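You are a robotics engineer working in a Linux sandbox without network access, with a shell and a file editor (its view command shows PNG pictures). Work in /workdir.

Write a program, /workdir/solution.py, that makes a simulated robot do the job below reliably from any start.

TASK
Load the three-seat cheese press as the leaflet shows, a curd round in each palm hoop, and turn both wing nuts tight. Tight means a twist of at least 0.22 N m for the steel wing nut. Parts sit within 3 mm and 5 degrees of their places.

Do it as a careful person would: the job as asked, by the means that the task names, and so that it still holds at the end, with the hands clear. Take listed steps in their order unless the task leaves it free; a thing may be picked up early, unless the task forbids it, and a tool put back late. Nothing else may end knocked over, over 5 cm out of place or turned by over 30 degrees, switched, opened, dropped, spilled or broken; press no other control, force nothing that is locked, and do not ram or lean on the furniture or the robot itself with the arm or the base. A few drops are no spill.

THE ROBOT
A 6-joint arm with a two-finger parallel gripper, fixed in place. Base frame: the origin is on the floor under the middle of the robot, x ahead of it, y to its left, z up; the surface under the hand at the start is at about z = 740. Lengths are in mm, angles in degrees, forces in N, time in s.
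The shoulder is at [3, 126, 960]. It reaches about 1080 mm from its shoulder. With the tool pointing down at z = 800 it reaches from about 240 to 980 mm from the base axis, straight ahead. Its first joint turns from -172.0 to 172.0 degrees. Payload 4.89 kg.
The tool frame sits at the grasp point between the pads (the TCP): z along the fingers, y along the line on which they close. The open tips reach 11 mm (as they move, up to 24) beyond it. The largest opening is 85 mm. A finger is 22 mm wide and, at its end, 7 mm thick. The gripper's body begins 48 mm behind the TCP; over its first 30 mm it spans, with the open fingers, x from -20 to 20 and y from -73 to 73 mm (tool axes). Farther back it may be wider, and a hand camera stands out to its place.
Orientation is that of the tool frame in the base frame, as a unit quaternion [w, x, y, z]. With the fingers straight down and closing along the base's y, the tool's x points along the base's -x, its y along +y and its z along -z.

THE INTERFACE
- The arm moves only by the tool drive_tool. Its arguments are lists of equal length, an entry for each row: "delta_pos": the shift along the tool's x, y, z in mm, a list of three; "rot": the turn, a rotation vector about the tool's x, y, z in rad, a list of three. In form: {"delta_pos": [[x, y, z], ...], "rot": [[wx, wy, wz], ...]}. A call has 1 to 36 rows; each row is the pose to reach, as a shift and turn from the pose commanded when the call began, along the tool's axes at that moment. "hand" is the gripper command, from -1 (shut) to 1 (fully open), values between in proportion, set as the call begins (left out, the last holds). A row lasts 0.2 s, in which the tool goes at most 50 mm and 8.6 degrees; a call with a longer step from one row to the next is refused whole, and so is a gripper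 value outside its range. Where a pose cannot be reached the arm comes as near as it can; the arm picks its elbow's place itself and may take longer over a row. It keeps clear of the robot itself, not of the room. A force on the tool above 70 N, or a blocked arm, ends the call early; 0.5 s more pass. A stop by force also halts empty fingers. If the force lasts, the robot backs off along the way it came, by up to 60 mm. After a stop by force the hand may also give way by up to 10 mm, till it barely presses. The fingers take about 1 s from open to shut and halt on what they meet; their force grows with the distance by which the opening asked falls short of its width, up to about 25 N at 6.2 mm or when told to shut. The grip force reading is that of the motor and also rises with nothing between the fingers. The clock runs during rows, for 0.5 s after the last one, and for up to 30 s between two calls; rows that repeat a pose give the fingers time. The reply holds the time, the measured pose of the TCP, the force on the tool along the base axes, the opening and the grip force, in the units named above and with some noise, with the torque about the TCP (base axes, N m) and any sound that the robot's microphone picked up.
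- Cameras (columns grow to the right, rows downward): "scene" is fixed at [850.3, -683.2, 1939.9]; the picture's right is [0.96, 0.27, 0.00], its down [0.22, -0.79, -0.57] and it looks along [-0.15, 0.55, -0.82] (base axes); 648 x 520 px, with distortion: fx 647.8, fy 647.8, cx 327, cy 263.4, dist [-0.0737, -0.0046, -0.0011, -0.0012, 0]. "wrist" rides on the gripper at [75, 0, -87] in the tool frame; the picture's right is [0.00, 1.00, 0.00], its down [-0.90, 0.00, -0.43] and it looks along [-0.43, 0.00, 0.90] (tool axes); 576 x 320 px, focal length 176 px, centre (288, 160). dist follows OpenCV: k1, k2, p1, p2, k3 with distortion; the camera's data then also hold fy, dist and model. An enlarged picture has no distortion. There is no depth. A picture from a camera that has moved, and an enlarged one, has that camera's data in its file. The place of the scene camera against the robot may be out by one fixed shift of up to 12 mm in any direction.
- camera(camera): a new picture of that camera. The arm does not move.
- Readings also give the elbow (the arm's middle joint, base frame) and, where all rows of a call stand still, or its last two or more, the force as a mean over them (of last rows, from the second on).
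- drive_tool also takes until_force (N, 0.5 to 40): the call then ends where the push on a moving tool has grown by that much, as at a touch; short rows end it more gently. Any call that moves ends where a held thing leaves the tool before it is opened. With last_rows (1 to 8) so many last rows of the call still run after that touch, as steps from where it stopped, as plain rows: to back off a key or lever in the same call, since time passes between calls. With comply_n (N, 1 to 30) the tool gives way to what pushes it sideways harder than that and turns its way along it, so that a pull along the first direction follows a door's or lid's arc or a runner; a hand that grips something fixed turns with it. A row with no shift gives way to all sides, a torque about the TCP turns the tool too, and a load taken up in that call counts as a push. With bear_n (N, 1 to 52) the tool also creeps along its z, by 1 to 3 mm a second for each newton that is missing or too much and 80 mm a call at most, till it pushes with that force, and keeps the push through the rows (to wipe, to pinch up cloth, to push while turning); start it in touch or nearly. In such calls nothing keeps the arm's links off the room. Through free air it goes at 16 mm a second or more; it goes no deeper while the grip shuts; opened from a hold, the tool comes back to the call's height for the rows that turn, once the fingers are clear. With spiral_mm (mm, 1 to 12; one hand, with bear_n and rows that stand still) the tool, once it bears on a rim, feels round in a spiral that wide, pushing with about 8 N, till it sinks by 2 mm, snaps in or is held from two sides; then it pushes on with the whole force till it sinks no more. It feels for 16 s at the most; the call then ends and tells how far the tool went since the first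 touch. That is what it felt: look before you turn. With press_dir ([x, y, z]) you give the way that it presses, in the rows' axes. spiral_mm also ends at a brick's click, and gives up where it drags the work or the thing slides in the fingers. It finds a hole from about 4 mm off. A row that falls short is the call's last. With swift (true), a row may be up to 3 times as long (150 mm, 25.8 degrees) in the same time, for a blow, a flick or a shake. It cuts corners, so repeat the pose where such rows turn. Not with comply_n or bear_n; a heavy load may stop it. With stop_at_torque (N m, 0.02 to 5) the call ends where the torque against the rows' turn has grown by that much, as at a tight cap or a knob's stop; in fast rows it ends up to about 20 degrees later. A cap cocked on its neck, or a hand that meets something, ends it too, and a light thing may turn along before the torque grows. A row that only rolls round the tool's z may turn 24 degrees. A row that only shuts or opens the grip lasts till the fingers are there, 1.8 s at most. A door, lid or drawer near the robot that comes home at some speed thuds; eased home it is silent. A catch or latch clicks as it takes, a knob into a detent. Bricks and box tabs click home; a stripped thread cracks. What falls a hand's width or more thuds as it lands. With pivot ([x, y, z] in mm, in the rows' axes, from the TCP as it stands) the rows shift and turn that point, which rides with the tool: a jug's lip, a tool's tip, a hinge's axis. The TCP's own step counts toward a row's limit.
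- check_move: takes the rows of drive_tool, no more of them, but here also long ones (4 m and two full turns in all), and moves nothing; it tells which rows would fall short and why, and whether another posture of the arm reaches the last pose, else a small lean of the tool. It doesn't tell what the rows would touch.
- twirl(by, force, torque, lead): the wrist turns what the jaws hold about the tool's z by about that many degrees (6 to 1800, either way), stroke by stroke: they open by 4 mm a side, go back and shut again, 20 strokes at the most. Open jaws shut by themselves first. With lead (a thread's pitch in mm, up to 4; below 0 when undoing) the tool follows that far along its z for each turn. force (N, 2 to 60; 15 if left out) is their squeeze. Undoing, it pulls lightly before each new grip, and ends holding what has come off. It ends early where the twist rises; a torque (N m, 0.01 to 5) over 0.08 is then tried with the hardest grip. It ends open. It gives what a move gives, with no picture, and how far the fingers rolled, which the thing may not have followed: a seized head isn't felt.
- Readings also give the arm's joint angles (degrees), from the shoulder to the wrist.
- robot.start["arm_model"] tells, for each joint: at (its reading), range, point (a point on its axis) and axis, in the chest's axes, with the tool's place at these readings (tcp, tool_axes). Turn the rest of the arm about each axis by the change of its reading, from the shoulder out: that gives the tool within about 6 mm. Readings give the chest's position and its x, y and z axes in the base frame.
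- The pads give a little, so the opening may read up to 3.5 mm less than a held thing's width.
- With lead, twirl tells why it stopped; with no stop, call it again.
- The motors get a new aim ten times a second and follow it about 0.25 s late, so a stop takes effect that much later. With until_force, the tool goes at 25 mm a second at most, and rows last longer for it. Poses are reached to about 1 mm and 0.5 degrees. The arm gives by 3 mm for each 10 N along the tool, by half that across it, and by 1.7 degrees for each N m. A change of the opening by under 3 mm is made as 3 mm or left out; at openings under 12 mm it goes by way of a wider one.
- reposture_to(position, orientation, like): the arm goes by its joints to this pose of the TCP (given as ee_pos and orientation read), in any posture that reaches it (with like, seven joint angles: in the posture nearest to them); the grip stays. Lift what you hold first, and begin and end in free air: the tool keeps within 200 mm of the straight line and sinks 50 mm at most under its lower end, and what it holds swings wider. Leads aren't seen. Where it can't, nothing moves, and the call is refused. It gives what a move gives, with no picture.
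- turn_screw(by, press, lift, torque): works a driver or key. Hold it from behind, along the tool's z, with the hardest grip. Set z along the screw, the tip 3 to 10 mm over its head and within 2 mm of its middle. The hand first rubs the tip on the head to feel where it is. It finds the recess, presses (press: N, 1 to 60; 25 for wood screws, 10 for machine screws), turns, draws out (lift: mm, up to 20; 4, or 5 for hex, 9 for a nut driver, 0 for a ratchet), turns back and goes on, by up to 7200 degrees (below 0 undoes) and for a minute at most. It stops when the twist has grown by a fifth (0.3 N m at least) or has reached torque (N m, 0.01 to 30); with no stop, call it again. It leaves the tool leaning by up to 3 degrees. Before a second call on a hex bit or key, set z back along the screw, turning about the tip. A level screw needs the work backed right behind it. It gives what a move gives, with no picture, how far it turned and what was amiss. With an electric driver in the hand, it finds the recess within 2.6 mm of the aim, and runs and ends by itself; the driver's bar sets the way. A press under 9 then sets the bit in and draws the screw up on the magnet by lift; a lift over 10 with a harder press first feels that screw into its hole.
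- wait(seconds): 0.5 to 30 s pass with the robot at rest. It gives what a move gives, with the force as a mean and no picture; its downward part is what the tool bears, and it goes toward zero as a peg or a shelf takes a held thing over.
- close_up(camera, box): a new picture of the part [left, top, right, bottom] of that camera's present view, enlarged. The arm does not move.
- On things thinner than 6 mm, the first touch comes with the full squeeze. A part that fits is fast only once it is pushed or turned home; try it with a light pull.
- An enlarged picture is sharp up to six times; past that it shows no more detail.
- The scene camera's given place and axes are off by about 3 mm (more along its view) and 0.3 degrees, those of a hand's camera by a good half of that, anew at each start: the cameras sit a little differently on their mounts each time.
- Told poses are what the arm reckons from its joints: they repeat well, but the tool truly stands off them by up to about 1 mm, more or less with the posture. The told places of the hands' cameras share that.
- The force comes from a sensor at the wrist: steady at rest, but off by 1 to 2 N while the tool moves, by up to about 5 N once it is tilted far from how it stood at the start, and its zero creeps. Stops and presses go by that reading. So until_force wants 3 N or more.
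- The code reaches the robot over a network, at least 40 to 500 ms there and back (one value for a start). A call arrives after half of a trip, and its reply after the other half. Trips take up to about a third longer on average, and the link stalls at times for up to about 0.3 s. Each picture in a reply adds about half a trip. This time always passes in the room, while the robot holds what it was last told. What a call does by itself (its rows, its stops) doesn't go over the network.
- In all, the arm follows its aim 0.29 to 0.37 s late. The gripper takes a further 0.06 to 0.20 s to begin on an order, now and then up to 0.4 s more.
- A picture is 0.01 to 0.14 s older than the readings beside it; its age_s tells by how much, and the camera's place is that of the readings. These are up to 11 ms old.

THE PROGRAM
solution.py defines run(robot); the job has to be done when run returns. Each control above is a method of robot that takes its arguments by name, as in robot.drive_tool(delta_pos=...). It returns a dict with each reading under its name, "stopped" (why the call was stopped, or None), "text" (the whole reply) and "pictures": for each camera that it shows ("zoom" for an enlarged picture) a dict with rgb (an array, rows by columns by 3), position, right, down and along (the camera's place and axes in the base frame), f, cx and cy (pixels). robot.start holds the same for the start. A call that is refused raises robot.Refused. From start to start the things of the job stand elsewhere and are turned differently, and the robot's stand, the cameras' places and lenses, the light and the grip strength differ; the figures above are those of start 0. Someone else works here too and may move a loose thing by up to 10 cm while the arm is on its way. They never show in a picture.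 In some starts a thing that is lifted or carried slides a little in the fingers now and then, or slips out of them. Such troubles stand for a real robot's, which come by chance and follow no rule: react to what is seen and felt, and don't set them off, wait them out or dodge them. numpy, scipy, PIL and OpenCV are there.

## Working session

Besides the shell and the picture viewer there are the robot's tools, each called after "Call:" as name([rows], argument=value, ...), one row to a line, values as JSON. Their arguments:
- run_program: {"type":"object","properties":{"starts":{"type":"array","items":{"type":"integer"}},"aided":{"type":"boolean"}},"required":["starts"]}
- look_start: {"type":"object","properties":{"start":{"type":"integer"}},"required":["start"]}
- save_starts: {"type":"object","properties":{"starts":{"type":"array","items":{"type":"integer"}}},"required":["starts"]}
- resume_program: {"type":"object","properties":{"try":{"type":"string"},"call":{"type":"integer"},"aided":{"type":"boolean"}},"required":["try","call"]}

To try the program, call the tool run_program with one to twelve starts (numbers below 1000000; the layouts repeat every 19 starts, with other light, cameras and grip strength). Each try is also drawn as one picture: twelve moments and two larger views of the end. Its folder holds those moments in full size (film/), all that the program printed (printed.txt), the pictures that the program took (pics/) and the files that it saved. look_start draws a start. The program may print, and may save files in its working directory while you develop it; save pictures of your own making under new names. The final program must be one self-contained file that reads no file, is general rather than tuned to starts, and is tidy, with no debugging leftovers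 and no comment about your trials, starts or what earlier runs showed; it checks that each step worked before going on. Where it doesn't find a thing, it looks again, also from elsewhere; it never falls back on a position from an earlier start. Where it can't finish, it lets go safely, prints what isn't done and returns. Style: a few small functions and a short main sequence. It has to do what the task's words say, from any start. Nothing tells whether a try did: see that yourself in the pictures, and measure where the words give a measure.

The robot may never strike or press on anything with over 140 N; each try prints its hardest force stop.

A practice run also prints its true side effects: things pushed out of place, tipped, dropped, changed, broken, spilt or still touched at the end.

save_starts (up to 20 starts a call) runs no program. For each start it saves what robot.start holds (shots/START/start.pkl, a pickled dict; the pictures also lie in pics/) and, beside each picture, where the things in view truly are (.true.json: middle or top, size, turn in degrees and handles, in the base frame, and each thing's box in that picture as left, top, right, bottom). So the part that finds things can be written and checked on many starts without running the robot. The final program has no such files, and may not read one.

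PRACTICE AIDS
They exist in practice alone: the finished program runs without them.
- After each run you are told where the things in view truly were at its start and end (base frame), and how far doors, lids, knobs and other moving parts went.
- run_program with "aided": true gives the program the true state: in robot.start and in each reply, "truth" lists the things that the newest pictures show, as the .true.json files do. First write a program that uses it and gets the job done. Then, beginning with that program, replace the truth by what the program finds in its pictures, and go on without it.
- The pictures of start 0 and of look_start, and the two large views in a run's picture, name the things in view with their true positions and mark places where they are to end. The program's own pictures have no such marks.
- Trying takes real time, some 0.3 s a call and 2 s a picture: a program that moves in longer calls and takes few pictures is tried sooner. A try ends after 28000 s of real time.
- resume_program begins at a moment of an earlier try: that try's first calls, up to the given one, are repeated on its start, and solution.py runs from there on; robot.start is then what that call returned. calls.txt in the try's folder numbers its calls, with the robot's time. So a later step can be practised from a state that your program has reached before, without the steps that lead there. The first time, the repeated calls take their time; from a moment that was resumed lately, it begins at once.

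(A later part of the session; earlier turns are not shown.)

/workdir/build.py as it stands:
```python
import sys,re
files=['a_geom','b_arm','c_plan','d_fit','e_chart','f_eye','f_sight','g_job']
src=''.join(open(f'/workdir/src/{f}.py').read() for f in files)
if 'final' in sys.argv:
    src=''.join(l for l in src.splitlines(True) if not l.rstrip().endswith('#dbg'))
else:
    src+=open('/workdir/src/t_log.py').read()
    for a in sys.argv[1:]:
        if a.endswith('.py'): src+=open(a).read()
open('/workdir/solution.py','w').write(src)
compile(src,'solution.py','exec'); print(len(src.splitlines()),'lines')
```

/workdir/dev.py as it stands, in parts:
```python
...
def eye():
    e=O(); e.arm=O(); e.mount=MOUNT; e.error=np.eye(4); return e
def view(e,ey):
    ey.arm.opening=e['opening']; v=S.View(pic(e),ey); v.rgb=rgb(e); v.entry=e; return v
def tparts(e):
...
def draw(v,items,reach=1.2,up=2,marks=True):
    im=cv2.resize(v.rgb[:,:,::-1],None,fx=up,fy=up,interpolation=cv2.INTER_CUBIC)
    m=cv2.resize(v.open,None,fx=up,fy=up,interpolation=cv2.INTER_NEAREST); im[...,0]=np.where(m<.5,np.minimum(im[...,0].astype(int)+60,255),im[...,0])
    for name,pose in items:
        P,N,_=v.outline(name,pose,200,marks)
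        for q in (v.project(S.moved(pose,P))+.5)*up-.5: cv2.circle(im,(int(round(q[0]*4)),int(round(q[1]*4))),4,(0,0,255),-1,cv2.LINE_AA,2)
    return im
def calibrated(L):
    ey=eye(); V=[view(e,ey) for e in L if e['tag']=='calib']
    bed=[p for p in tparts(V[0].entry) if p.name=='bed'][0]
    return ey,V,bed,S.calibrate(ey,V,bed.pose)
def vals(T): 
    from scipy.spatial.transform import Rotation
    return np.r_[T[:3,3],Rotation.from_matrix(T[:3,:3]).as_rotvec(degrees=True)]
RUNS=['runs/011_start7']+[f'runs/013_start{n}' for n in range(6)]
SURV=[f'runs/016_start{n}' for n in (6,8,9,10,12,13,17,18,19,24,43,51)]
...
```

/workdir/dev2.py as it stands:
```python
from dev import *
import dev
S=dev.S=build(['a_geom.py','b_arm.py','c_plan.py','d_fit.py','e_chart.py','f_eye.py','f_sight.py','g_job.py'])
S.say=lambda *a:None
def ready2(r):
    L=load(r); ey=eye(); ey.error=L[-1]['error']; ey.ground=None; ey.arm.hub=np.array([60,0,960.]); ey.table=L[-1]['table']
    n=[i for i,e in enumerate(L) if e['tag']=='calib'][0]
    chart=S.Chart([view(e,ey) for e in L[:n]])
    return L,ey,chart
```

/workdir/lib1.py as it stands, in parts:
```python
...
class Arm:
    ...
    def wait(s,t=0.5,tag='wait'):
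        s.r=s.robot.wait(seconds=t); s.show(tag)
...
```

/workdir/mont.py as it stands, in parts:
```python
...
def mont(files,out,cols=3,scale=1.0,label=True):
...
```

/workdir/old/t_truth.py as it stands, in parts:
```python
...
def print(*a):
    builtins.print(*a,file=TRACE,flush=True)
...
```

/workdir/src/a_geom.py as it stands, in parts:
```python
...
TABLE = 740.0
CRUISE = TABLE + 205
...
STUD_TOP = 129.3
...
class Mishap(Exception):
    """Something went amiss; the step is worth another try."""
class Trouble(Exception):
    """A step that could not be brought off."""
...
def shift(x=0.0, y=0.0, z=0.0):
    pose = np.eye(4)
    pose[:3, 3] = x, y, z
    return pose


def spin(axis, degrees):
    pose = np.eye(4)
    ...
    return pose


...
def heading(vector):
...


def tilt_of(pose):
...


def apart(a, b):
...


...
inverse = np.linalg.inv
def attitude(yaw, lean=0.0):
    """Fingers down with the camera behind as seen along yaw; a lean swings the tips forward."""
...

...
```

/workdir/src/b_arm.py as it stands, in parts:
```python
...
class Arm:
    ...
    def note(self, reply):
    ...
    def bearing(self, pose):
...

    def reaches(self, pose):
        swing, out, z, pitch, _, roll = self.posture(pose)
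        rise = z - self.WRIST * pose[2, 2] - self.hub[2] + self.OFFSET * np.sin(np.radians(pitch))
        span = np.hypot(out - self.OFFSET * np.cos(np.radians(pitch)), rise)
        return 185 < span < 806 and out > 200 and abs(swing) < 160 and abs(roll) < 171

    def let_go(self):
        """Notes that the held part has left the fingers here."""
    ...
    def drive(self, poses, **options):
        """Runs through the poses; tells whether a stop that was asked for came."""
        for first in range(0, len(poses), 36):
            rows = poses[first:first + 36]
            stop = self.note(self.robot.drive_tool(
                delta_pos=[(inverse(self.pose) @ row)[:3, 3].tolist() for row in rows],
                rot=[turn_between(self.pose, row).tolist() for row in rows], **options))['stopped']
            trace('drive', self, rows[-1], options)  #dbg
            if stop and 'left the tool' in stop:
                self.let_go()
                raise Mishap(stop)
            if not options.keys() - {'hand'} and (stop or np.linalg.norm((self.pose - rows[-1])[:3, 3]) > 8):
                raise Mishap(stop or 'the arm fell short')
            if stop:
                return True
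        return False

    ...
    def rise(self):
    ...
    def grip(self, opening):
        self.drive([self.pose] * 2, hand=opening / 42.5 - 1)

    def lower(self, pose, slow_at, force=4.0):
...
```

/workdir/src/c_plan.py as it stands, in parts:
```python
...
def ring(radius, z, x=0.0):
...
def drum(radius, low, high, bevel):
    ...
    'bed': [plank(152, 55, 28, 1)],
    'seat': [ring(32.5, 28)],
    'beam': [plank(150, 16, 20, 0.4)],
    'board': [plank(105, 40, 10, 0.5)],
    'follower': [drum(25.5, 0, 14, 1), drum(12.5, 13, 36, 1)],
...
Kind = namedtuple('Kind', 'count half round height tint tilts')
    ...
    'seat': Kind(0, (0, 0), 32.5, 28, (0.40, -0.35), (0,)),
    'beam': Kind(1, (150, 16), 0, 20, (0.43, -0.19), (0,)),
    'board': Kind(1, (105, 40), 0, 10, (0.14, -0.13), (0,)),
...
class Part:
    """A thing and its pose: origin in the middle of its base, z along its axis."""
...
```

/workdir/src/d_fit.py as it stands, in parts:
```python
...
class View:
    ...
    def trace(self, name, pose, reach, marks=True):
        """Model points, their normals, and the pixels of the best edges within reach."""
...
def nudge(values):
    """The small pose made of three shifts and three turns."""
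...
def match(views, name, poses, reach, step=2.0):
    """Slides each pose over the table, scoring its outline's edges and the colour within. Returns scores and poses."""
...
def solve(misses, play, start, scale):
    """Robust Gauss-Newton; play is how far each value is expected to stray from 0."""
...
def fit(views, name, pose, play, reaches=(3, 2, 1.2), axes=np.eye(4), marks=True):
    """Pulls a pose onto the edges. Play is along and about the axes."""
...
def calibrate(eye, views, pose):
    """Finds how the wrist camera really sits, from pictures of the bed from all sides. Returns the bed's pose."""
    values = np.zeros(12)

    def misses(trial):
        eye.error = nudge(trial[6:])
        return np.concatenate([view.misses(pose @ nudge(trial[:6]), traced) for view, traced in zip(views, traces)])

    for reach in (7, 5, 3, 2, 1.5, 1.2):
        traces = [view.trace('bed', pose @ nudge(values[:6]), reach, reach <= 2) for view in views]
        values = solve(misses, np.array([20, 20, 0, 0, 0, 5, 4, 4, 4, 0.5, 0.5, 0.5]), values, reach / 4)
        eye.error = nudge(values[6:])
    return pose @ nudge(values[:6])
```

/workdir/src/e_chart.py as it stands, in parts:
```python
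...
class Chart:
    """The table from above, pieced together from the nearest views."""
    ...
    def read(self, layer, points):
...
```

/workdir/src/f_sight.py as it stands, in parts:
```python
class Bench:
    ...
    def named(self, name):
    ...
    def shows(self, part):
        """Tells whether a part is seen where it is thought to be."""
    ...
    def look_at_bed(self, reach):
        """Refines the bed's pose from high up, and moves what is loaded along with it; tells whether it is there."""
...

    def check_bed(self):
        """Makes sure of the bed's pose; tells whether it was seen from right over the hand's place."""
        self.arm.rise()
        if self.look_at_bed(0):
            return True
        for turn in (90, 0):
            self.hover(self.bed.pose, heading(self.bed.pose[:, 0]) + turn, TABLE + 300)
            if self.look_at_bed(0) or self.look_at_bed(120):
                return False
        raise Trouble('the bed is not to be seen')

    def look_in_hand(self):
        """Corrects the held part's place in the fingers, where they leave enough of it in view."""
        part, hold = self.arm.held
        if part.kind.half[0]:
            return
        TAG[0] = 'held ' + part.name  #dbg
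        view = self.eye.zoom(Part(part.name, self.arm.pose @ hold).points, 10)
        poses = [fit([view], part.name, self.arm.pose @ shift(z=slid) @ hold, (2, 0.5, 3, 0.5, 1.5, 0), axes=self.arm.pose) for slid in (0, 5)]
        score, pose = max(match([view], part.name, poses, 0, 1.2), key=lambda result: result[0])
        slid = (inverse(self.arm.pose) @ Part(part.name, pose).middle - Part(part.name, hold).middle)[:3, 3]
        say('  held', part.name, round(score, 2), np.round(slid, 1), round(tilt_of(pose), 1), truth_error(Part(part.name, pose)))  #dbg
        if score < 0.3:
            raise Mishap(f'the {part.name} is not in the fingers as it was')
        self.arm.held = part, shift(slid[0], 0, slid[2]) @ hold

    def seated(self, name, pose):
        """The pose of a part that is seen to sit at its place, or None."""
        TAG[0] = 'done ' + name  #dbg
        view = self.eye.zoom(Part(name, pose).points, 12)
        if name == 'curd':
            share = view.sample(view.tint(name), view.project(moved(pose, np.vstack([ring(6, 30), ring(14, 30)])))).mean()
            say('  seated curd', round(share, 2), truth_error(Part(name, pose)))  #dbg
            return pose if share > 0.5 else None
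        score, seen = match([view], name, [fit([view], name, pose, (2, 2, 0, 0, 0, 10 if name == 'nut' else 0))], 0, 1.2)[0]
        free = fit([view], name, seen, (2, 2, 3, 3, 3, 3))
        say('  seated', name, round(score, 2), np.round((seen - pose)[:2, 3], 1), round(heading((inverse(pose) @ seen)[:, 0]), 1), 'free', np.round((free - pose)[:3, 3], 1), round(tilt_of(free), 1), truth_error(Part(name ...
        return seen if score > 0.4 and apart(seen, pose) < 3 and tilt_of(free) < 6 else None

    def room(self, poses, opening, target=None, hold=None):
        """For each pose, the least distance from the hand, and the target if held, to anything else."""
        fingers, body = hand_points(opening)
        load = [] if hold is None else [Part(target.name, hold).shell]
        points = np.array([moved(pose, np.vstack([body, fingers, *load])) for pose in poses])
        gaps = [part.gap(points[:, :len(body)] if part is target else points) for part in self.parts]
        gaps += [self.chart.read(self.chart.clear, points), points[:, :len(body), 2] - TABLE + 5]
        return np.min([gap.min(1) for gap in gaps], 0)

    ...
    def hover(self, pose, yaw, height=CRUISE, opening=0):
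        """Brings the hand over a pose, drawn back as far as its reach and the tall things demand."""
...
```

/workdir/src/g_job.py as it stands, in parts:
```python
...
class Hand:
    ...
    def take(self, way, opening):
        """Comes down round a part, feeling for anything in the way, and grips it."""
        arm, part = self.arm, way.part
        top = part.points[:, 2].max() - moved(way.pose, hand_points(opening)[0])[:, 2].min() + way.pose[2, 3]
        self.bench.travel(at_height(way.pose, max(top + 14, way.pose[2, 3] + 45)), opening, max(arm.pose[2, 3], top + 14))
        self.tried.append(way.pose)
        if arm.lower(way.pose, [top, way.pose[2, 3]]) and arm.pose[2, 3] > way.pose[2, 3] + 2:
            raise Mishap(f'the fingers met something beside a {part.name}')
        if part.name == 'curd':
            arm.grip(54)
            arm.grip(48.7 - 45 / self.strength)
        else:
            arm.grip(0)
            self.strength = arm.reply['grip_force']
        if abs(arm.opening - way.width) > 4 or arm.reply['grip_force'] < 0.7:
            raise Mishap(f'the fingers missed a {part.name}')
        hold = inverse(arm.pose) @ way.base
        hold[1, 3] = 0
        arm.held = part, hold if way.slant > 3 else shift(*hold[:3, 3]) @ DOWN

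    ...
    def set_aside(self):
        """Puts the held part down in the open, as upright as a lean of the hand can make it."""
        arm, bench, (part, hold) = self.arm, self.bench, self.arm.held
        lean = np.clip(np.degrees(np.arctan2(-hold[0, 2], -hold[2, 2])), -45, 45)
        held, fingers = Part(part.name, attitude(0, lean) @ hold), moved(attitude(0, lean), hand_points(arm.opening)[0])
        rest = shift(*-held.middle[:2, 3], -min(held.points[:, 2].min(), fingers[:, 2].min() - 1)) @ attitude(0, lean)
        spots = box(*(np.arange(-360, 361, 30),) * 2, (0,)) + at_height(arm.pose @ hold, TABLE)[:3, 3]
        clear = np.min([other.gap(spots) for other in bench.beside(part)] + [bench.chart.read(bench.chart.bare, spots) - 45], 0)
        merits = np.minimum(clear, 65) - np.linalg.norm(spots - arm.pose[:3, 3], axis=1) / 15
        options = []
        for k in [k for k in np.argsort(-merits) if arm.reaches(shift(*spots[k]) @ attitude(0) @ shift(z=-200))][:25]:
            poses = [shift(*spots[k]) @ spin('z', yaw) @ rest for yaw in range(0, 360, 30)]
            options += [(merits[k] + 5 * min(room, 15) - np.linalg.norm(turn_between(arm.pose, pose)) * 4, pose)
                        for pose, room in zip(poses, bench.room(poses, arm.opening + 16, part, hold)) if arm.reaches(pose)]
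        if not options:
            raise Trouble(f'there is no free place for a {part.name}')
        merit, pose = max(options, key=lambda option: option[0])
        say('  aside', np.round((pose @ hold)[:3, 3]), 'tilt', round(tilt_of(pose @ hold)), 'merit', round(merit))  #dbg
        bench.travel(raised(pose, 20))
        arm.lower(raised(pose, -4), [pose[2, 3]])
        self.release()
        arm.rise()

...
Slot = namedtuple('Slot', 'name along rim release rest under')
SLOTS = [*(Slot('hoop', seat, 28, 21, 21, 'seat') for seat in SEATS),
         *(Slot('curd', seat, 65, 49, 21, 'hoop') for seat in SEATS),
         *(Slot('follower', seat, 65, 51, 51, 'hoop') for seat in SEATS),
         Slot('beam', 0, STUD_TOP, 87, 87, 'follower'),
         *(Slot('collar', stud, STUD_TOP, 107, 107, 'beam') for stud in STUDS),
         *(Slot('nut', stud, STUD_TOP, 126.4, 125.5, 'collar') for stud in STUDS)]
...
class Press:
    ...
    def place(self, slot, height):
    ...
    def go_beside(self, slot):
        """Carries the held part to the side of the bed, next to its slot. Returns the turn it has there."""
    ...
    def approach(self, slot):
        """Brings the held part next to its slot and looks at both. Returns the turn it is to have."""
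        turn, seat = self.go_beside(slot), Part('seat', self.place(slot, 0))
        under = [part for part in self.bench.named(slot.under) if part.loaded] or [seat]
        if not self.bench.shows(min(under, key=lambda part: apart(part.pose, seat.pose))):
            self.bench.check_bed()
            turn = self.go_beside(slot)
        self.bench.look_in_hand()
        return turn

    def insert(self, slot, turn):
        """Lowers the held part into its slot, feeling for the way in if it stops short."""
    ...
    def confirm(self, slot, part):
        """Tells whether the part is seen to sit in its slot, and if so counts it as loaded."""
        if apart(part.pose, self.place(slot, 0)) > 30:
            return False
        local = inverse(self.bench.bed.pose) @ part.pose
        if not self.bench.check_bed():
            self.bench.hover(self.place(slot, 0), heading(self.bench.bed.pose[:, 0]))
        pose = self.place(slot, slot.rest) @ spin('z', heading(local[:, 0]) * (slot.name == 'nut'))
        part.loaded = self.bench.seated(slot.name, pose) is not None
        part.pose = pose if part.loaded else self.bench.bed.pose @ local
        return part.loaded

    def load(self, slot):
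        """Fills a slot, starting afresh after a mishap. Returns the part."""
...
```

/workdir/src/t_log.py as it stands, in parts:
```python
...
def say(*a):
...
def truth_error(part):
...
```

```bash
cd /workdir; cat > t14.py <<'EOF'
from dev2 import *
ims=[]
for r in sys.argv[1:]:
    L,ey,chart=ready2('runs/'+r)
    print(r,'used',vals(ey.error))
    ey,V,bed,pose=calibrated(L); print('  from truth',vals(ey.error),vals(S.inverse(bed.pose)@pose))
    used=L[-1]['error']; 
    for v in V:
        ims.append(draw(v,[('bed',pose)],up=1))
mont(ims[:8],'tmp/m.png',4,0.85)
EOF
python t14.py 018_start0 017_start0 018_start7; head -30 runs/018_start0/trace.txt | grep found; grep -B8 "MISHAP stopped" runs/018_start7/trace.txt | cut -c1-220
```

```text
018_start0 used [-3.19 -6.43  5.76 -1.05  0.27  0.19]
  from truth [-0.39  1.52  9.09  0.13 -0.08 -0.05] [ 0.03 -0.35  0.    0.    0.    0.17]
017_start0 used [-0.62 -1.62  8.1  -0.39 -0.08  0.05]
  from truth [-0.23  1.42  9.1   0.11 -0.1  -0.07] [ 0.   -0.36  0.    0.    0.    0.19]
018_start7 used [ 1.52  0.53 -0.72  0.09  0.05 -0.06]
  from truth [ 1.49  0.49 -0.76  0.08  0.05 -0.05] [ 0.19 -0.51  0.    0.    0.    0.09]
  found bed 0.61 [564.4  70.4 740. ] 0
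  found beam 0.8 [671.6 253.8 740. ] 0
  found board 0.9 [379.9 378.8 740. ] 0
  found follower 0.79 [ 827.9 -117.7  740. ] 0
  found follower 0.72 [ 913.8 -206.1  740. ] 0
  found follower 0.72 [975.9 -45.3 740. ] 0
  found hoop 0.73 [855.7 167.4 740. ] 0
  found hoop 0.73 [777.8  48.4 740. ] 0
    pic 35 far curd
  look curd 0.97 [293.2 -41.9 740. ] tilt 0 moved 0.6 ERR [0.2 0.1 0. ] ttilt 0
  grasp curd [295. -44. 780.] merit 3.8 room 16 slant 20 roll 0 opening 66
  travel cost 0 height 204
    t=227.9 p=[295.0, -43.7, 825.0] e=[-0.1, 0.1, 0.1] F=[0.2, -0.4, 0.4] T=[0.02, 0.01, -0.03] w=67.3 gf=0.2 q6=0.0 {'hand': 0.5529411764705883}  
    t=232.2 p=[295.4, -43.8, 779.7] e=[0.3, 0.0, -0.2] F=[0.6, -0.3, 0.1] T=[0.01, 0.1, -0.03] w=67.3 gf=0.2 q6=0.0 {'until_force': 4.0}  
    t=233.9 p=[295.5, -43.7, 779.7] e=[0.1, 0.1, 0.0] F=[-0.3, -0.6, 0.3] T=[0.03, -0.03, -0.06] w=54.1 gf=0.1 q6=0.6 {'hand': 0.2705882352941176}  
    t=235.9 p=[295.6, -43.8, 779.9] e=[0.1, -0.1, 0.2] F=[0.0, -0.4, -0.3] T=[0.02, 0.01, -0.05] w=49.0 gf=2.2 q6=0.6 {'hand': 0.12096885813148783} stopped in row 2: the held thing left the tool; the commanded pose is  
  MISHAP stopped in row 2: the held thing left the tool; the commanded pose is now the measured one
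```

View /workdir/tmp/m.png

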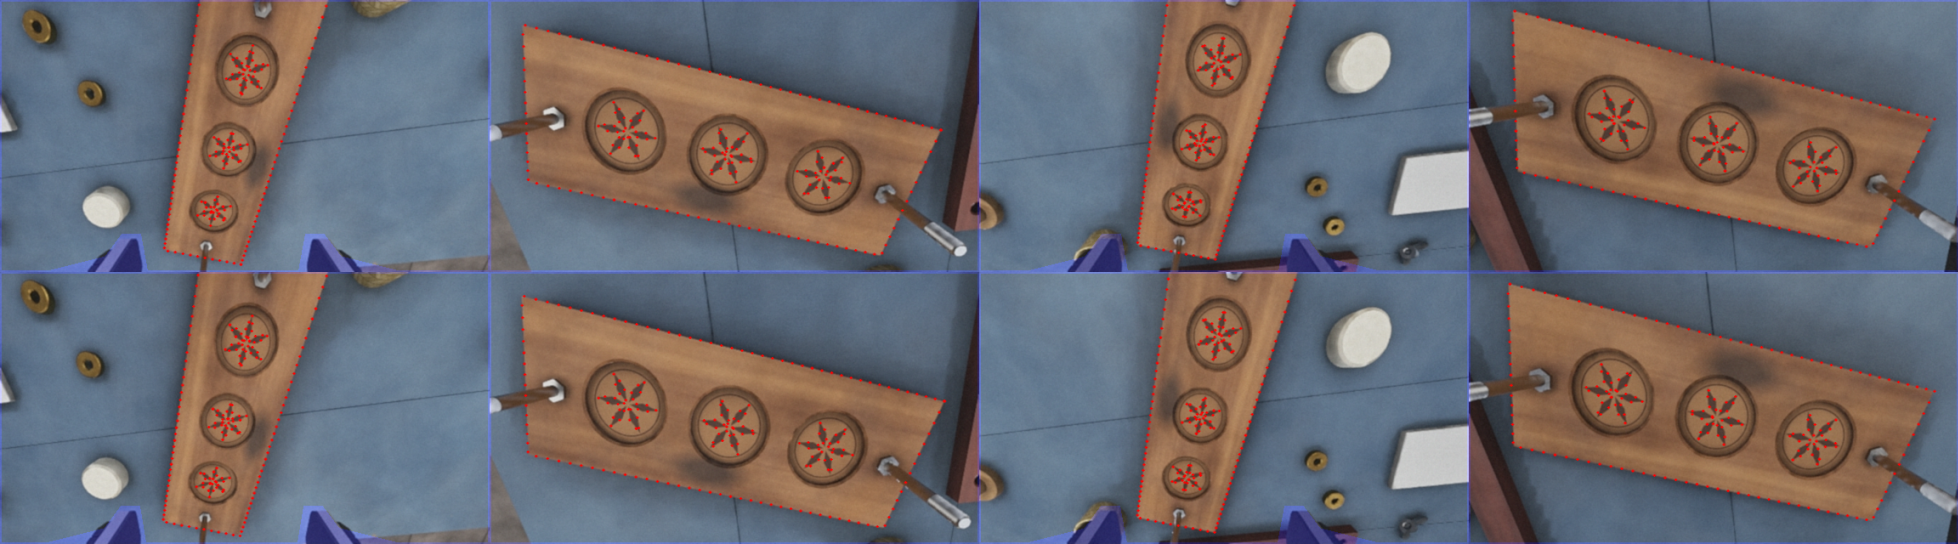

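```bash
cd /workdir; python - <<'EOF'
def between(path, a, b, new):
    s=open(path).read(); i=s.index(a); j=s.index(b,i) if b else len(s); open(path,'w').write(s[:i]+new+s[j:])
between('src/d_fit.py', "    for reach in (7, 5, 3, 2, 1.5, 1.2):", None, '''    turned = [pose @ spin('z', turn) for turn in range(-3, 4)]
    poses = [max(match([view], 'bed', turned, 24, 3), key=lambda result: result[0])[1] for view in views]
    for reach in (12, 12, 9, 7, 5, 3, 2, 2, 1.5, 1.2):
        traces = [view.trace('bed', seen, reach, reach <= 2) for view, seen in zip(views, poses)]
        values = solve(misses, np.array([20, 20, 0, 0, 0, 5, 4, 4, 6, 0.5, 0.5, 0.5]), values, reach / 4)
        eye.error, poses = nudge(values[6:]), [pose @ nudge(values[:6])] * len(views)
    return poses[0]
''')
EOF
cat > t15.py <<'EOF'
from dev2 import *
rng=np.random.default_rng(0)
for r in (SURV+RUNS+['runs/018_start0','runs/018_start7'])[int(sys.argv[1])::2]:
    L=load(r); ey=eye(); ey.ground=None; ey.arm.hub=np.array([60,0,960.])
    n=[i for i,e in enumerate(L) if e['tag']=='calib'][0]; S.Chart([view(e,ey) for e in L[:n]])
    V=[view(e,ey) for e in L if e['tag']=='calib']; bed=[p for p in tparts(V[0].entry) if p.name=='bed'][0]
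    ref=S.calibrate(ey,V,bed.pose); E=ey.error; told=[v.told for v in V]
    sc=S.match(V,'bed',[ref],0,1.2)[0][0]
    out=[]
    for k in range(8):
        X=S.nudge(rng.normal(0,1,6)*(3,3,6,.3,.3,.3))
        for v,t in zip(V,told): v.told=t@E@S.inverse(X)
        ey.error=np.eye(4)
        p=S.calibrate(ey,V,bed.pose@S.nudge(rng.normal(0,1,6)*(5,5,0,0,0,1)))
        out.append(max(np.abs(vals(S.inverse(X)@ey.error)[:3]).max(),S.apart(p,ref)))
    print(r[-11:],vals(E),round(sc,2),np.round(out,1))
EOF
(python t15.py 0 > tmp/o0.txt 2>&1 &) ; python t15.py 1; sleep 10; cat tmp/o0.txt; grep -A1 "pic .* \(over bed\|under beam\)" runs/018_start0/trace.txt | grep -v "^--" | paste - - | grep "beam\|bed 0.[12]" | head -6 | cut -c1-100
```

```text
/016_start8 [0.54 1.24 2.93 0.14 0.08 0.05] 0.87 [0.2 0.2 0.2 0.4 0.3 0.2 0.4 0.4]
016_start10 [ 1.78 -2.81  0.19  0.05 -0.09 -0.13] 0.89 [0.2 0.1 0.1 0.2 0.4 0.2 0.1 0.2]
016_start13 [-0.51  0.99  1.97  0.32 -0.05  0.1 ] 0.87 [0.  0.3 0.5 0.3 0.2 0.1 0.1 0.2]
016_start18 [-1.31 -1.91  2.11 -0.12 -0.04 -0.22] 0.88 [0.3 0.2 0.3 0.2 0.4 0.2 0.1 0.3]
016_start24 [ 1.29 -1.81  1.91  0.01  0.13 -0.11] 0.86 [0.3 0.4 0.6 0.4 0.8 0.1 0.2 0.5]
016_start51 [ 0.9  -0.65  2.11  0.11  0.07 -0.07] 0.9 [0.1 0.3 0.1 0.  0.5 0.3 0.3 0.2]
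/013_start0 [-0.3   1.79  9.12  0.18 -0.14 -0.07] 0.86 [0.5 0.3 0.  0.2 0.3 0.2 0.1 0.3]
/013_start2 [-0.18 -0.57  3.74 -0.06 -0.06  0.02] 0.89 [0.  0.1 0.1 0.5 0.3 0.  0.3 0.4]
/013_start4 [-0.01 -0.13 -0.15  0.25  0.05 -0.04] 0.84 [0.6 0.1 0.2 0.3 0.4 0.2 0.3 0.1]
/018_start0 [-0.4   1.56  9.1   0.14 -0.07 -0.05] 0.86 [0.1 0.2 0.2 0.4 0.1 0.2 0.3 0.2]
/016_start6 [-0.13  0.06  2.6  -0.    0.02  0.14] 0.84 [0.1 0.2 0.1 0.4 0.2 0.2 0.3 0.3]
/016_start9 [-0.24  1.11  3.59 -0.03 -0.06 -0.  ] 0.89 [0.1 0.1 0.1 0.1 0.3 0.1 0.  0.1]
016_start12 [ 1.07 -0.03  3.97  0.08 -0.28 -0.31] 0.88 [0.2 0.5 0.4 0.2 0.  0.3 0.1 0.1]
016_start17 [ 0.83 -0.48  4.18  0.12 -0.06 -0.23] 0.9 [0.2 0.2 0.2 0.1 0.3 0.1 0.1 0.2]
016_start19 [-0.19 -0.76  2.67 -0.02 -0.24 -0.26] 0.87 [0.3 0.4 0.6 0.4 0.7 0.1 0.2 0.5]
016_start43 [-1.12  1.    0.16  0.25  0.09 -0.15] 0.85 [0.  0.4 0.  0.1 0.6 0.3 0.2 0.1]
/011_start7 [ 1.52  0.63 -0.9   0.1   0.04 -0.01] 0.85 [0.5 0.4 1.1 0.1 0.4 0.3 0.1 0.3]
/013_start1 [ 0.19 -0.16  4.61  0.25  0.01 -0.16] 0.86 [0.1 0.2 0.  0.3 0.1 0.2 0.1 0.5]
/013_start3 [-0.57  1.    1.63  0.09  0.02  0.09] 0.89 [0.5 0.2 0.3 0.1 0.5 0.1 0.2 0. ]
/013_start5 [0.61 2.75 0.96 0.22 0.01 0.06] 0.86 [0.1 0.1 0.1 0.5 0.1 0.2 0.4 0.1]
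/018_start7 [ 1.49  0.51 -0.76  0.08  0.05 -0.06] 0.86 [0.1 0.1 0.2 0.1 0.1 0.2 0.1 0.2]
    pic 65 under beam	  shows beam 0.2
    pic 66 over bed	  bed 0.28 [-3.  -0.8] -0.2 ERR [-1.7 -1.6  0. ] ttilt 0
    pic 72 under beam	  shows beam 0.34
    pic 73 over bed	  bed 0.19 [-1.  0.] -0.34 ERR [-2.5 -0.7  0. ] ttilt 0
    pic 79 under beam	  shows beam 0.37
    pic 80 over bed	  bed 0.19 [-0.7  0.2] -0.12 ERR [-2.5 -0.9  0. ] ttilt 0
```

```bash
cd /workdir; cat > t16.py <<'EOF'
from dev2 import *
L,ey,chart=ready2('runs/018_start0'); e2,V,bed,pose=calibrated(L) if 0 else (None,)*4
V=[view(e,ey) for e in L if e['tag']=='calib']; bed=[p for p in tparts(V[0].entry) if p.name=='bed'][0]; ey.error=np.eye(4); S.calibrate(ey,V,bed.pose)
ims=[]
for i in map(int,sys.argv[1:]):
    e=L[i]; v=view(e,ey); T=tparts(e); name=e['tag'].split()[1]
    p=[p for p in T if p.name==name][0]
    print(i,S.match([v],name,[p.pose],2.4,1.2)[0][0])
    ims.append(draw(v,[(name,p.pose)],up=1))
mont(ims,'tmp/m.png',3,1)
EOF
python t16.py 65 66 67 72 73 74
```

```text
65 0.23006491110813074
66 0.28677526383958846
67 0.7170468116964397
72 0.40135635190147145
73 0.2706521847813646
74 0.7341545034412615
```

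View /workdir/tmp/m.png

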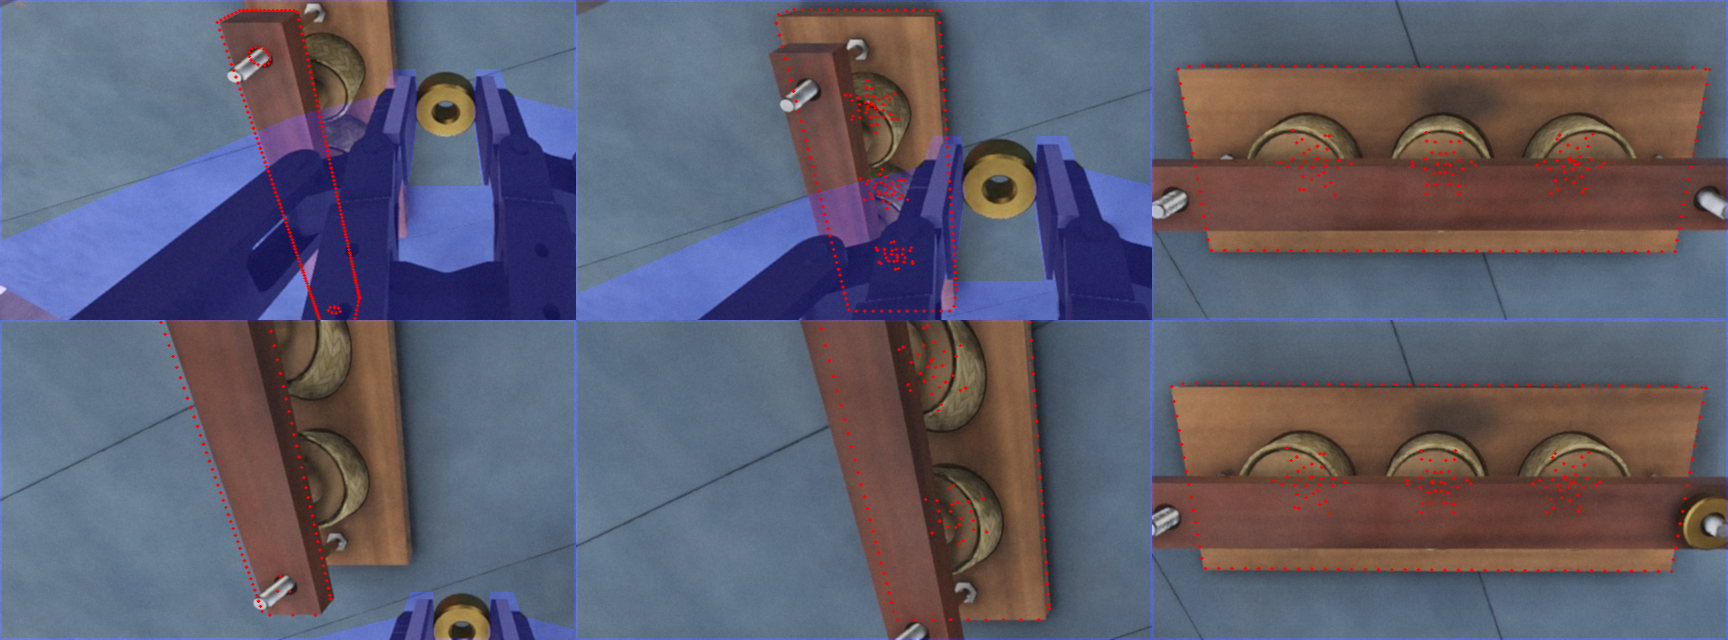

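```bash
cd /workdir; cat > ed.py <<'EOF'
def sub(path, old, new):
    path='/workdir/src/'+path
    s=open(path).read(); assert s.count(old)==1, (path, old, s.count(old)); open(path,'w').write(s.replace(old,new))
def between(path, a, b, new):
    path='/workdir/src/'+path
    s=open(path).read(); i=s.index(a); j=s.index(b,i) if b else len(s); open(path,'w').write(s[:i]+new+s[j:])
EOF
python - <<'EOF'
from ed import *
sub('c_plan.py', """    'seat': [ring(32.5, 28)],
""", """    'seat': [ring(32.5, 28)],
    'stud': [drum(4, 107, STUD_TOP, 0.5)],
""")
sub('c_plan.py', """    'beam': Kind(1,""", """    'stud': Kind(0, (0, 0), 4, STUD_TOP, (0.13, -0.10), (0,)),
    'beam': Kind(1,""")
sub('b_arm.py', """            if stop and 'left the tool' in stop:
                self.let_go()
                raise Mishap(stop)
""", """            if stop and 'left the tool' in stop:
                self.note(self.robot.wait(seconds=1))
                if abs(self.opening - opening) > 2.5 or self.reply['grip_force'] < 0.7:
                    self.let_go()
                raise Mishap('a part has slipped')
""")
sub('b_arm.py', "            rows = poses[first:first + 36]\n", "            rows, opening = poses[first:first + 36], self.opening\n")
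sub('b_arm.py', """        self.drive([self.pose] * 2, hand=opening / 42.5 - 1)
""", """        self.note(self.robot.drive_tool(delta_pos=[[0, 0, 0]] * 2, rot=[[0, 0, 0]] * 2, hand=opening / 42.5 - 1))
        trace('grip', self, self.pose, opening)  #dbg
""")
sub('b_arm.py', """        return 185 < span < 806 and out > 200 and abs(swing) < 160 and abs(roll) < 171
""", """        return 185 + spare < span < 806 - spare and out > 200 and abs(swing) < 160 and abs(roll) < 171
""")
sub('b_arm.py', "def reaches(self, pose):", "def reaches(self, pose, spare=0.0):")
between('f_sight.py', "    def check_bed(", "    def look_in_hand(", '''    def find_bed(self):
        """Goes high over the bed and takes its pose afresh."""
        self.arm.rise()
        for turn in (90, 0):
            across = heading(self.bed.pose[:, 0]) + turn
            across += 180 * (np.cos(np.radians(across - self.arm.bearing(self.bed.pose))) < 0)
            self.hover(self.bed.pose, across, TABLE + 280)
            if self.look_at_bed(0) or self.look_at_bed(120):
                return
        raise Trouble('the bed is not to be seen')

''')
between('f_sight.py', "        score, seen = match([view], name, [fit(", "    def room(", '''        _, seen = match([view], name, [pose], 2.4, 1.2)[0]
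        score, seen = match([view], name, [fit([view], name, seen, (2, 2, 0, 0, 0, 10 * (name == 'nut')), (2, 1.2))], 0, 1.2)[0]
        free = fit([view], name, seen, (2, 2, 3, 3, 3, 3))  #dbg
        say('  seated', name, round(score, 2), np.round((seen - pose)[:2, 3], 1), round(heading((inverse(pose) @ seen)[:, 0]), 1), 'free', np.round((free - pose)[:3, 3], 1), round(tilt_of(free), 1), truth_error(Part(name, seen)))  #dbg
        return seen if score > 0.38 and apart(seen, pose) < 4 else None

''')
sub('g_job.py', """        if part.name == 'curd':
            arm.grip(54)
            arm.grip(48.7 - 45 / self.strength)
        else:
""", """        if part.name == 'curd':
            for squeeze in (45, 58):
                arm.grip(54)
                arm.grip(48.7 - squeeze / self.strength)
                if arm.reply['grip_force'] > 2:
                    break
        else:
""")
sub('g_job.py', """        for k in [k for k in np.argsort(-merits) if arm.reaches(shift(*spots[k]) @ attitude(0) @ shift(z=-200))][:25]:
""", """        for k in [k for k in np.argsort(-merits) if all(arm.reaches(shift(*spots[k][:2], z) @ attitude(arm.bearing(shift(*spots[k]))), 20)
                                                        for z in (TABLE + 25, CRUISE))][:25]:
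""")
sub('g_job.py', "Slot('collar', stud, STUD_TOP, 107, 107, 'beam')", "Slot('collar', stud, STUD_TOP, 107, 107, 'stud')")
sub('g_job.py', """        turn, seat = self.go_beside(slot), Part('seat', self.place(slot, 0))
        under = [part for part in self.bench.named(slot.under) if part.loaded] or [seat]
        if not self.bench.shows(min(under, key=lambda part: apart(part.pose, seat.pose))):
            self.bench.check_bed()
""", """        turn = self.go_beside(slot)
        height = next((other.rest for other in SLOTS if other.name == slot.under), 0)
        if not self.bench.shows(Part(slot.under, self.place(slot, height))):
            self.bench.find_bed()
""")
sub('g_job.py', """            self.bench.check_bed()
            self.bench.look_in_hand()
""", """            arm.rise()
            self.bench.look_at_bed(0)
            self.bench.look_in_hand()
""")
sub('g_job.py', """        if not self.bench.check_bed():
""", """        if not self.bench.look_at_bed(0):
            self.bench.find_bed()
""")
EOF
python build.py
```

```text
1279 lines
```

Call:
run_program(starts=[0,7], aided=true)

```text
start 0: the program ran to its end; ended at 975 s after 412 calls; force stops 0; side effects: none; picture: runs/019_start0/film.png
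truly, at the start (base frame, mm): three-seat press bed middle [564.0, 65.0, 805.0], turned -155.0 degrees; plaited palm hoop middle [720.0, 293.0, 762.0], turned 138.0 degrees; fresh curd round middle [264.0, 280.0, 755.0], turned 142.0 degrees; beech follower middle [912.0, -205.0, 758.0], turned 68.0 degrees; plaited palm hoop middle [853.0, 167.0, 762.0], turned -34.0 degrees; fresh curd round middle [535.0, 536.0, 755.0], turned -145.0 degrees; beech follower middle [827.0, -118.0, 758.0], turned 99.0 degrees; plaited palm hoop middle [775.0, 50.0, 762.0], turned 120.0 degrees; fresh curd round middle [405.0, 143.0, 755.0], turned 108.0 degrees; beech follower middle [972.0, -44.0, 758.0], turned -36.0 degrees; dark press beam middle [669.0, 253.0, 750.0], turned -45.0 degrees; brass collar middle [541.0, 286.0, 746.0], turned -31.0 degrees; brass collar middle [517.0, 220.0, 746.0], turned 95.0 degrees; steel wing nut middle [209.0, 465.0, 747.0], turned 142.0 degrees; steel wing nut middle [498.0, 417.0, 747.0], turned -166.0 degrees; white draining board middle [378.0, 378.0, 745.0], turned -45.0 degrees
truly, at the end (base frame, mm): three-seat press bed middle [563.0, 66.0, 805.0], turned -155.0 degrees; plaited palm hoop middle [563.0, 67.0, 783.0], turned 176.0 degrees; beech follower middle [563.0, 67.0, 809.0], turned 108.0 degrees; plaited palm hoop middle [636.0, 101.0, 783.0], turned 8.0 degrees; beech follower middle [492.0, 32.0, 809.0], turned 138.0 degrees; plaited palm hoop middle [492.0, 32.0, 783.0], turned 144.0 degrees; beech follower middle [635.0, 100.0, 809.0], turned -10.0 degrees; dark press beam middle [563.0, 66.0, 837.0], turned 25.0 degrees; brass collar middle [681.0, 122.0, 853.0], turned -20.0 degrees; brass collar middle [446.0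, 10.0, 853.0], turned 104.0 degrees; steel wing nut middle [681.0, 121.0, 872.0], turned -13.0 degrees; steel wing nut middle [446.0, 11.0, 871.0], turned 145.0 degrees; press leaflet middle [832.0, 416.0, 873.0], turned -49.0 degrees; white draining board middle [378.0, 378.0, 745.0], turned -45.0 degrees
Trying again: a part has slipped
Trying again: a part has slipped
The press is loaded and tight.

start 7: the program crashed; ended at 1047 s after 410 calls; force stops 0; side effects: none; picture: runs/019_start7/film.png
truly, at the start (base frame, mm): three-seat press bed middle [514.0, -328.0, 805.0], turned -89.0 degrees; plaited palm hoop middle [325.0, -369.0, 762.0], turned 128.0 degrees; fresh curd round middle [493.0, -30.0, 765.0], turned -149.0 degrees; beech follower middle [361.0, -699.0, 758.0], turned 66.0 degrees; plaited palm hoop middle [636.0, -592.0, 762.0], turned 151.0 degrees; fresh curd round middle [691.0, -95.0, 755.0], turned -6.0 degrees; beech follower middle [565.0, -832.0, 758.0], turned -178.0 degrees; plaited palm hoop middle [532.0, -604.0, 762.0], turned 146.0 degrees; fresh curd round middle [293.0, -42.0, 755.0], turned -94.0 degrees; beech follower middle [583.0, -746.0, 758.0], turned -137.0 degrees; dark press beam middle [660.0, -363.0, 750.0], turned -82.0 degrees; brass collar middle [407.0, -340.0, 746.0], turned 80.0 degrees; brass collar middle [360.0, -94.0, 746.0], turned 161.0 degrees; steel wing nut middle [357.0, -28.0, 747.0], turned -82.0 degrees; steel wing nut middle [608.0, -16.0, 747.0], turned 135.0 degrees; press leaflet middle [829.0, -370.0, 873.0], turned -91.0 degrees
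truly, at the end (base frame, mm): three-seat press bed middle [513.0, -328.0, 805.0], turned -89.0 degrees; plaited palm hoop middle [514.0, -408.0, 783.0], turned 114.0 degrees; beech follower middle [514.0, -409.0, 809.0], turned 51.0 degrees; plaited palm hoop middle [512.0, -249.0, 783.0], turned 118.0 degrees; beech follower middle [512.0, -249.0, 809.0], turned 153.0 degrees; plaited palm hoop middle [514.0, -329.0, 783.0], turned 118.0 degrees; beech follower middle [513.0, -329.0, 809.0], turned -167.0 degrees; dark press beam middle [513.0, -328.0, 837.0], turned -89.0 degrees; brass collar middle [514.0, -458.0, 853.0], turned 51.0 degrees; brass collar middle [512.0, -199.0, 853.0], turned 117.0 degrees; steel wing nut middle [511.0, -198.0, 872.0], turned 82.0 degrees; steel wing nut middle [515.0, -458.0, 871.0], turned -43.0 degrees; press leaflet middle [829.0, -370.0, 873.0], turned -91.0 degrees
Trying again: the fingers met something beside a beam
Trying again: a nut does not stand upright
Trying again: the fingers missed a nut
Traceback (most recent call last):
  File "solution.py", line 1246, in run
    press.tighten(parts[-2:])
    ~~~~~~~~~~~~~^^^^^^^^^^^^
  File "solution.py", line 1232, in tighten
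    turns = [self.stroke(nut, torque) for nut in nuts]
             ~~~~~~~~~~~^^^^^^^^^^^^^
  File "solution.py", line 1212, in stroke
    self.seize(nut, 22 if torque < TIGHT else 0)
    ~~~~~~~~~~^^^^^^^^^^^^^^^^^^^^^^^^^^^^^^^^^^
  File "solution.py", line 1203, in seize
    if arm.lower(pose, [pose[2, 3] + 10, pose[2, 3]]) and arm.pose[2, 3] > pose[2, 3] + 2:
       ~~~~~~~~~^^^^^^^^^^^^^^^^^^^^^^^^^^^^^^^^^^^^^
  File "solution.py", line 198, in lower
    return self.drive([at_height(pose, z) for z in heights[1:] or heights], until_force=force)
           ~~~~~~~~~~^^^^^^^^^^^^^^^^^^^^^^^^^^^^^^^^^^^^^^^^^^^^^^^^^^^^^^^^^^^^^^^^^^^^^^^^^
  File "solution.py", line 133, in drive
    stop = self.note(self.robot.drive_tool(
                     ~~~~~~~~~~~~~~~~~~~~~^
Refused: row 1 steps farther than a row can; nothing moved
```

```bash
cd /workdir; cat > tr.sh <<'EOF'
#!/bin/bash
# usage: tr.sh run [from-pattern]  -> condensed trace
grep -v "^    " runs/$1/trace.txt | grep -v "travel\|found" | sed -n "/${2:-.}/,\$p" | sed -e 's/ttilt/tt/; s/  */ /g; s/\[ /[/g' | cut -c1-125
EOF
chmod +x tr.sh; ./tr.sh 019_start7 "grasp beam"
```

```text
 grasp beam [660. -363. 768.] merit -1.0 room 0 slant 0 roll -40 opening 48
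 look beam 0.74 [659.4 -362.1 740. ] tilt 0 moved 1.1 ERR [-0.6 0.9 0. ] tt 0
 grasp beam [658. -353. 769.] merit -0.3 room 9 slant 45 roll 138 opening 48
 MISHAP the fingers met something beside a beam
 grasp beam [659. -362. 768.] merit -1.1 room 0 slant 0 roll -40 opening 48
 look beam 0.74 [659.6 -363.2 740. ] tilt 0 moved 1.1 ERR [-0.4 -0.2 0. ] tt 0
 grasp beam [660. -363. 768.] merit -0.5 room 0 slant 0 roll -40 opening 48
 shows follower 0.65
 placed beam high -0.1
 bed 0.69 [-0.3 -0.2] 0.03 ERR [-0.5 -0.3 0. ] tt 0
 seated beam 0.62 [-0.5 -1.1] -0.0 free [-0.3 -0.3 -3.1] 0.5 ERR [0. -1.4 -0. ] tt 0
 grasp collar [407. -340. 767.] merit 9.5 room 10 slant 0 roll 0 opening 42
 look collar 0.79 [406.4 -339.7 740. ] tilt 0 moved 0.3 ERR [-0.6 0.3 0. ] tt 0
 grasp collar [406. -340. 767.] merit 10.0 room 10 slant 0 roll 0 opening 42
 shows stud 0.61
 held collar 0.86 [-0.5 -0.6 1.5] 1.3 ERR [-0.7 -0.1 -1.5] tt 1
 placed collar high -2.1
 bed 0.73 [-0.2 -0.1] 0.07 ERR [-0.4 -0.5 0. ] tt 0
 seated collar 0.82 [-0.5 1.1] 0.0 free [-0.6 0.4 -0.9] 2.0 ERR [-0.5 0.6 -0. ] tt 0
 grasp collar [361. -93. 767.] merit 8.5 room 19 slant 0 roll -3 opening 42
 look collar 0.8 [359.5 -94.2 740. ] tilt 0 moved 1.3 ERR [-0.5 -0.2 0. ] tt 0
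 grasp collar [359. -94. 767.] merit 10.0 room 19 slant 0 roll -2 opening 42
 shows stud 0.71
 held collar 0.89 [-0.5 -0. 1.3] 1.2 ERR [-0.5 0.3 -0.8] tt 0
 placed collar high -1.2
 bed 0.54 [-0.1 0.4] -0.1 ERR [-0.8 -0.6 0. ] tt 0
 seated collar 0.79 [-0.4 0.1] 0.0 free [-0.3 -0.4 -0.7] 1.7 ERR [-0.4 0.5 -0. ] tt 0
 grasp nut [615. -8. 766.] merit -10.4 room 32 slant 83 roll 51 opening 62
 look nut 0.59 [599. -24.6 750.2] tilt 103 moved 0.7 ERR [-0.3 -0. 0.4] tt 103
 grasp nut [615. -9. 766.] merit -9.2 room 32 slant 83 roll 51 opening 62
 aside [625. -1. 746.] tilt 38 merit 133
 grasp nut [636. 22. 779.] merit 3.6 room 26 slant 10 roll -35 opening 20.5
 look nut 0.73 [621.8 -4.9 740. ] tilt 0 moved 5.0 ERR [-0.2 0.1 -0.5] tt 0
 grasp nut [622. -5. 780.] merit 9.8 room 57 slant 0 roll -17 opening 20.5
 shows collar 0.59
 placed nut high -0.1
 bed 0.75 [0.6 -0.1] -0.16 ERR [0.3 0. 0. ] tt 0
 seated nut 0.78 [0.5 -1. ] -0.1 free [0.1 -0.6 -1. ] 0.5 ERR [0.6 -0.9 1. ] tt 0
 grasp nut [351. -28. 765.] merit -20.0 room 49 slant 113 roll 38 opening 62
 look nut 0.92 [369.1 -26.6 750.2] tilt 103 moved 2.4 ERR [0. -0.4 0.4] tt 103
 grasp nut [352. -29. 765.] merit -18.0 room 49 slant 113 roll 35 opening 62
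 aside [411. 33. 749.] tilt 68 merit 132
 grasp nut [393. 33. 766.] merit -4.5 room 52 slant 68 roll 18 opening 62
 look nut 0.83 [400.8 34.4 750.2] tilt 103 moved 9.9 ERR [-0.3 0.1 0.4] tt 103
 grasp nut [382. 35. 764.] merit -14.8 room 52 slant 103 roll 15 opening 62
 aside [411. 35. 748.] tilt 58 merit 135
 grasp nut [394. 35. 768.] merit -1.6 room 51 slant 58 roll 17 opening 62
 look nut 0.89 [400.5 30.2 750.2] tilt 103 moved 11.3 ERR [-0.7 -0.1 0.4] tt 103
 grasp nut [381. 31. 764.] merit -16.9 room 52 slant 103 roll -165 opening 62
 aside [410. 36. 748.] tilt 58 merit 134
 grasp nut [395. 28. 769.] merit -2.3 room 35 slant 58 roll 49 opening 62
 look nut 0.87 [400.4 30. 750.2] tilt 103 moved 10.9 ERR [-0.2 0.1 0.4] tt 103
 grasp nut [384. 21. 764.] merit -15.1 room 37 slant 103 roll 50 opening 62
 aside [410. 35. 748.] tilt 58 merit 135
 MISHAP a nut does not stand upright
 grasp nut [396. 26. 768.] merit -1.8 room 35 slant 58 roll 48 opening 62
 look nut 0.86 [398.7 32.4 750.2] tilt 103 moved 11.4 ERR [-0.1 0.2 0.4] tt 103
 grasp nut [383. 21. 764.] merit -16.5 room 34 slant 103 roll -123 opening 62
 aside [408. 37. 748.] tilt 58 merit 135
 grasp nut [394. 28. 768.] merit -2.3 room 36 slant 58 roll 48 opening 62
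 look nut 0.88 [402.4 29. 750.2] tilt 103 moved 9.4 ERR [-0.5 -0.5 0.4] tt 103
 grasp nut [385. 20. 764.] merit -18.1 room 37 slant 103 roll 47 opening 62
 MISHAP the fingers missed a nut
 grasp nut [385. 20. 764.] merit -19.5 room 37 slant 103 roll -133 opening 62
 look nut 0.17 [397.9 37.6 750.2] tilt 103 moved 9.7 ERR [-14.4 -8.9 -5.6] tt 0
 search nut [402. 29. 750.]
 grasp nut [421. 38. 780.] merit 9.3 room 25 slant 0 roll 68 opening 20.5
 look nut 0.71 [420.5 38. 740. ] tilt 0 moved 0.1 ERR [-0.5 -0. -0.5] tt 0
 grasp nut [421. 38. 780.] merit 9.4 room 25 slant 0 roll 67 opening 20.5
 shows collar 0.6
 placed nut high 0.1
 bed 0.81 [0.4 0.8] -0.02 ERR [-0.5 0.4 0. ] tt 0
 seated nut 0.74 [0.5 -0.7] -0.1 free [0.3 -0.5 -0.7] 0.2 ERR [0.3 -0.3 -0. ] tt 0
 seated nut 0.81 [1.1 -0.9] -0.2 free [0.9 -0.5 -1.1] 0.2 ERR [0.4 -0.5 1. ] tt 0
 stroke 0.12 turned 340 stopped False height 124.3
 seated nut 0.83 [0.1 -0.1] -0.5 free [-0.1 0.4 -1.4] 0.3 ERR [0.5 -0.6 0.8] tt 0
 stroke 0.12 turned 339 stopped False height 123.1
 seated nut 0.8 [-0.2 -0.3] -0.4 free [-0.5 0.3 -1.5] 0.3 ERR [0.4 -1. 0.6] tt 0
 stroke 0.12 turned 340 stopped False height 122.0
 seated nut 0.8 [0. 0.2] 0.0 free [-0.2 0.7 -1.2] 0.4 ERR [0.4 -0.8 0.5] tt 0
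 stroke 0.12 turned 340 stopped False height 120.8
 seated nut 0.76 [0.5 -0.9] -0.1 free [0.1 -0.4 -1.3] 0.2 ERR [0.2 -0.5 -0. ] tt 0
 stroke 0.12 turned 340 stopped False height 124.3
 seated nut 0.69 [0.2 0.2] -0.1 free [-0.2 0.7 -1.2] 0.2 ERR [0.4 -0.3 -0.2] tt 0
 stroke 0.12 turned 340 stopped False height 123.1
 seated nut 0.71 [-0.2 -0.2] -0.3 free [-0.5 0.2 -1. ] 0.2 ERR [0.2 -0.5 0.6] tt 0
 stroke 0.12 turned 340 stopped False height 122.0
 seated nut 0.7 [0.1 -0.2] -0.3 free [-0.2 0.2 -1. ] 0.3 ERR [0.2 -0.6 0.5] tt 0
 stroke 0.12 turned 340 stopped False height 120.8
 seated nut 0.79 [0.1 -0.3] -0.4 free [-0.2 0.5 -1.7] 0.1 ERR [0.5 -1.1 1.3] tt 0
 stroke 0.12 turned 340 stopped False height 119.6
 seated nut 0.64 [0.3 -0. ] -0.2 free [0.1 0.2 -0.7] 0.3 ERR [0.5 -0.6 0.3] tt 0
 stroke 0.12 turned 228 stopped True height 120.0
 seated nut 0.8 [0.1 0.1] 3.3 free [-0.2 0.8 -1.5] 0.1 ERR [0.6 -1.1 1.1] tt 0
```

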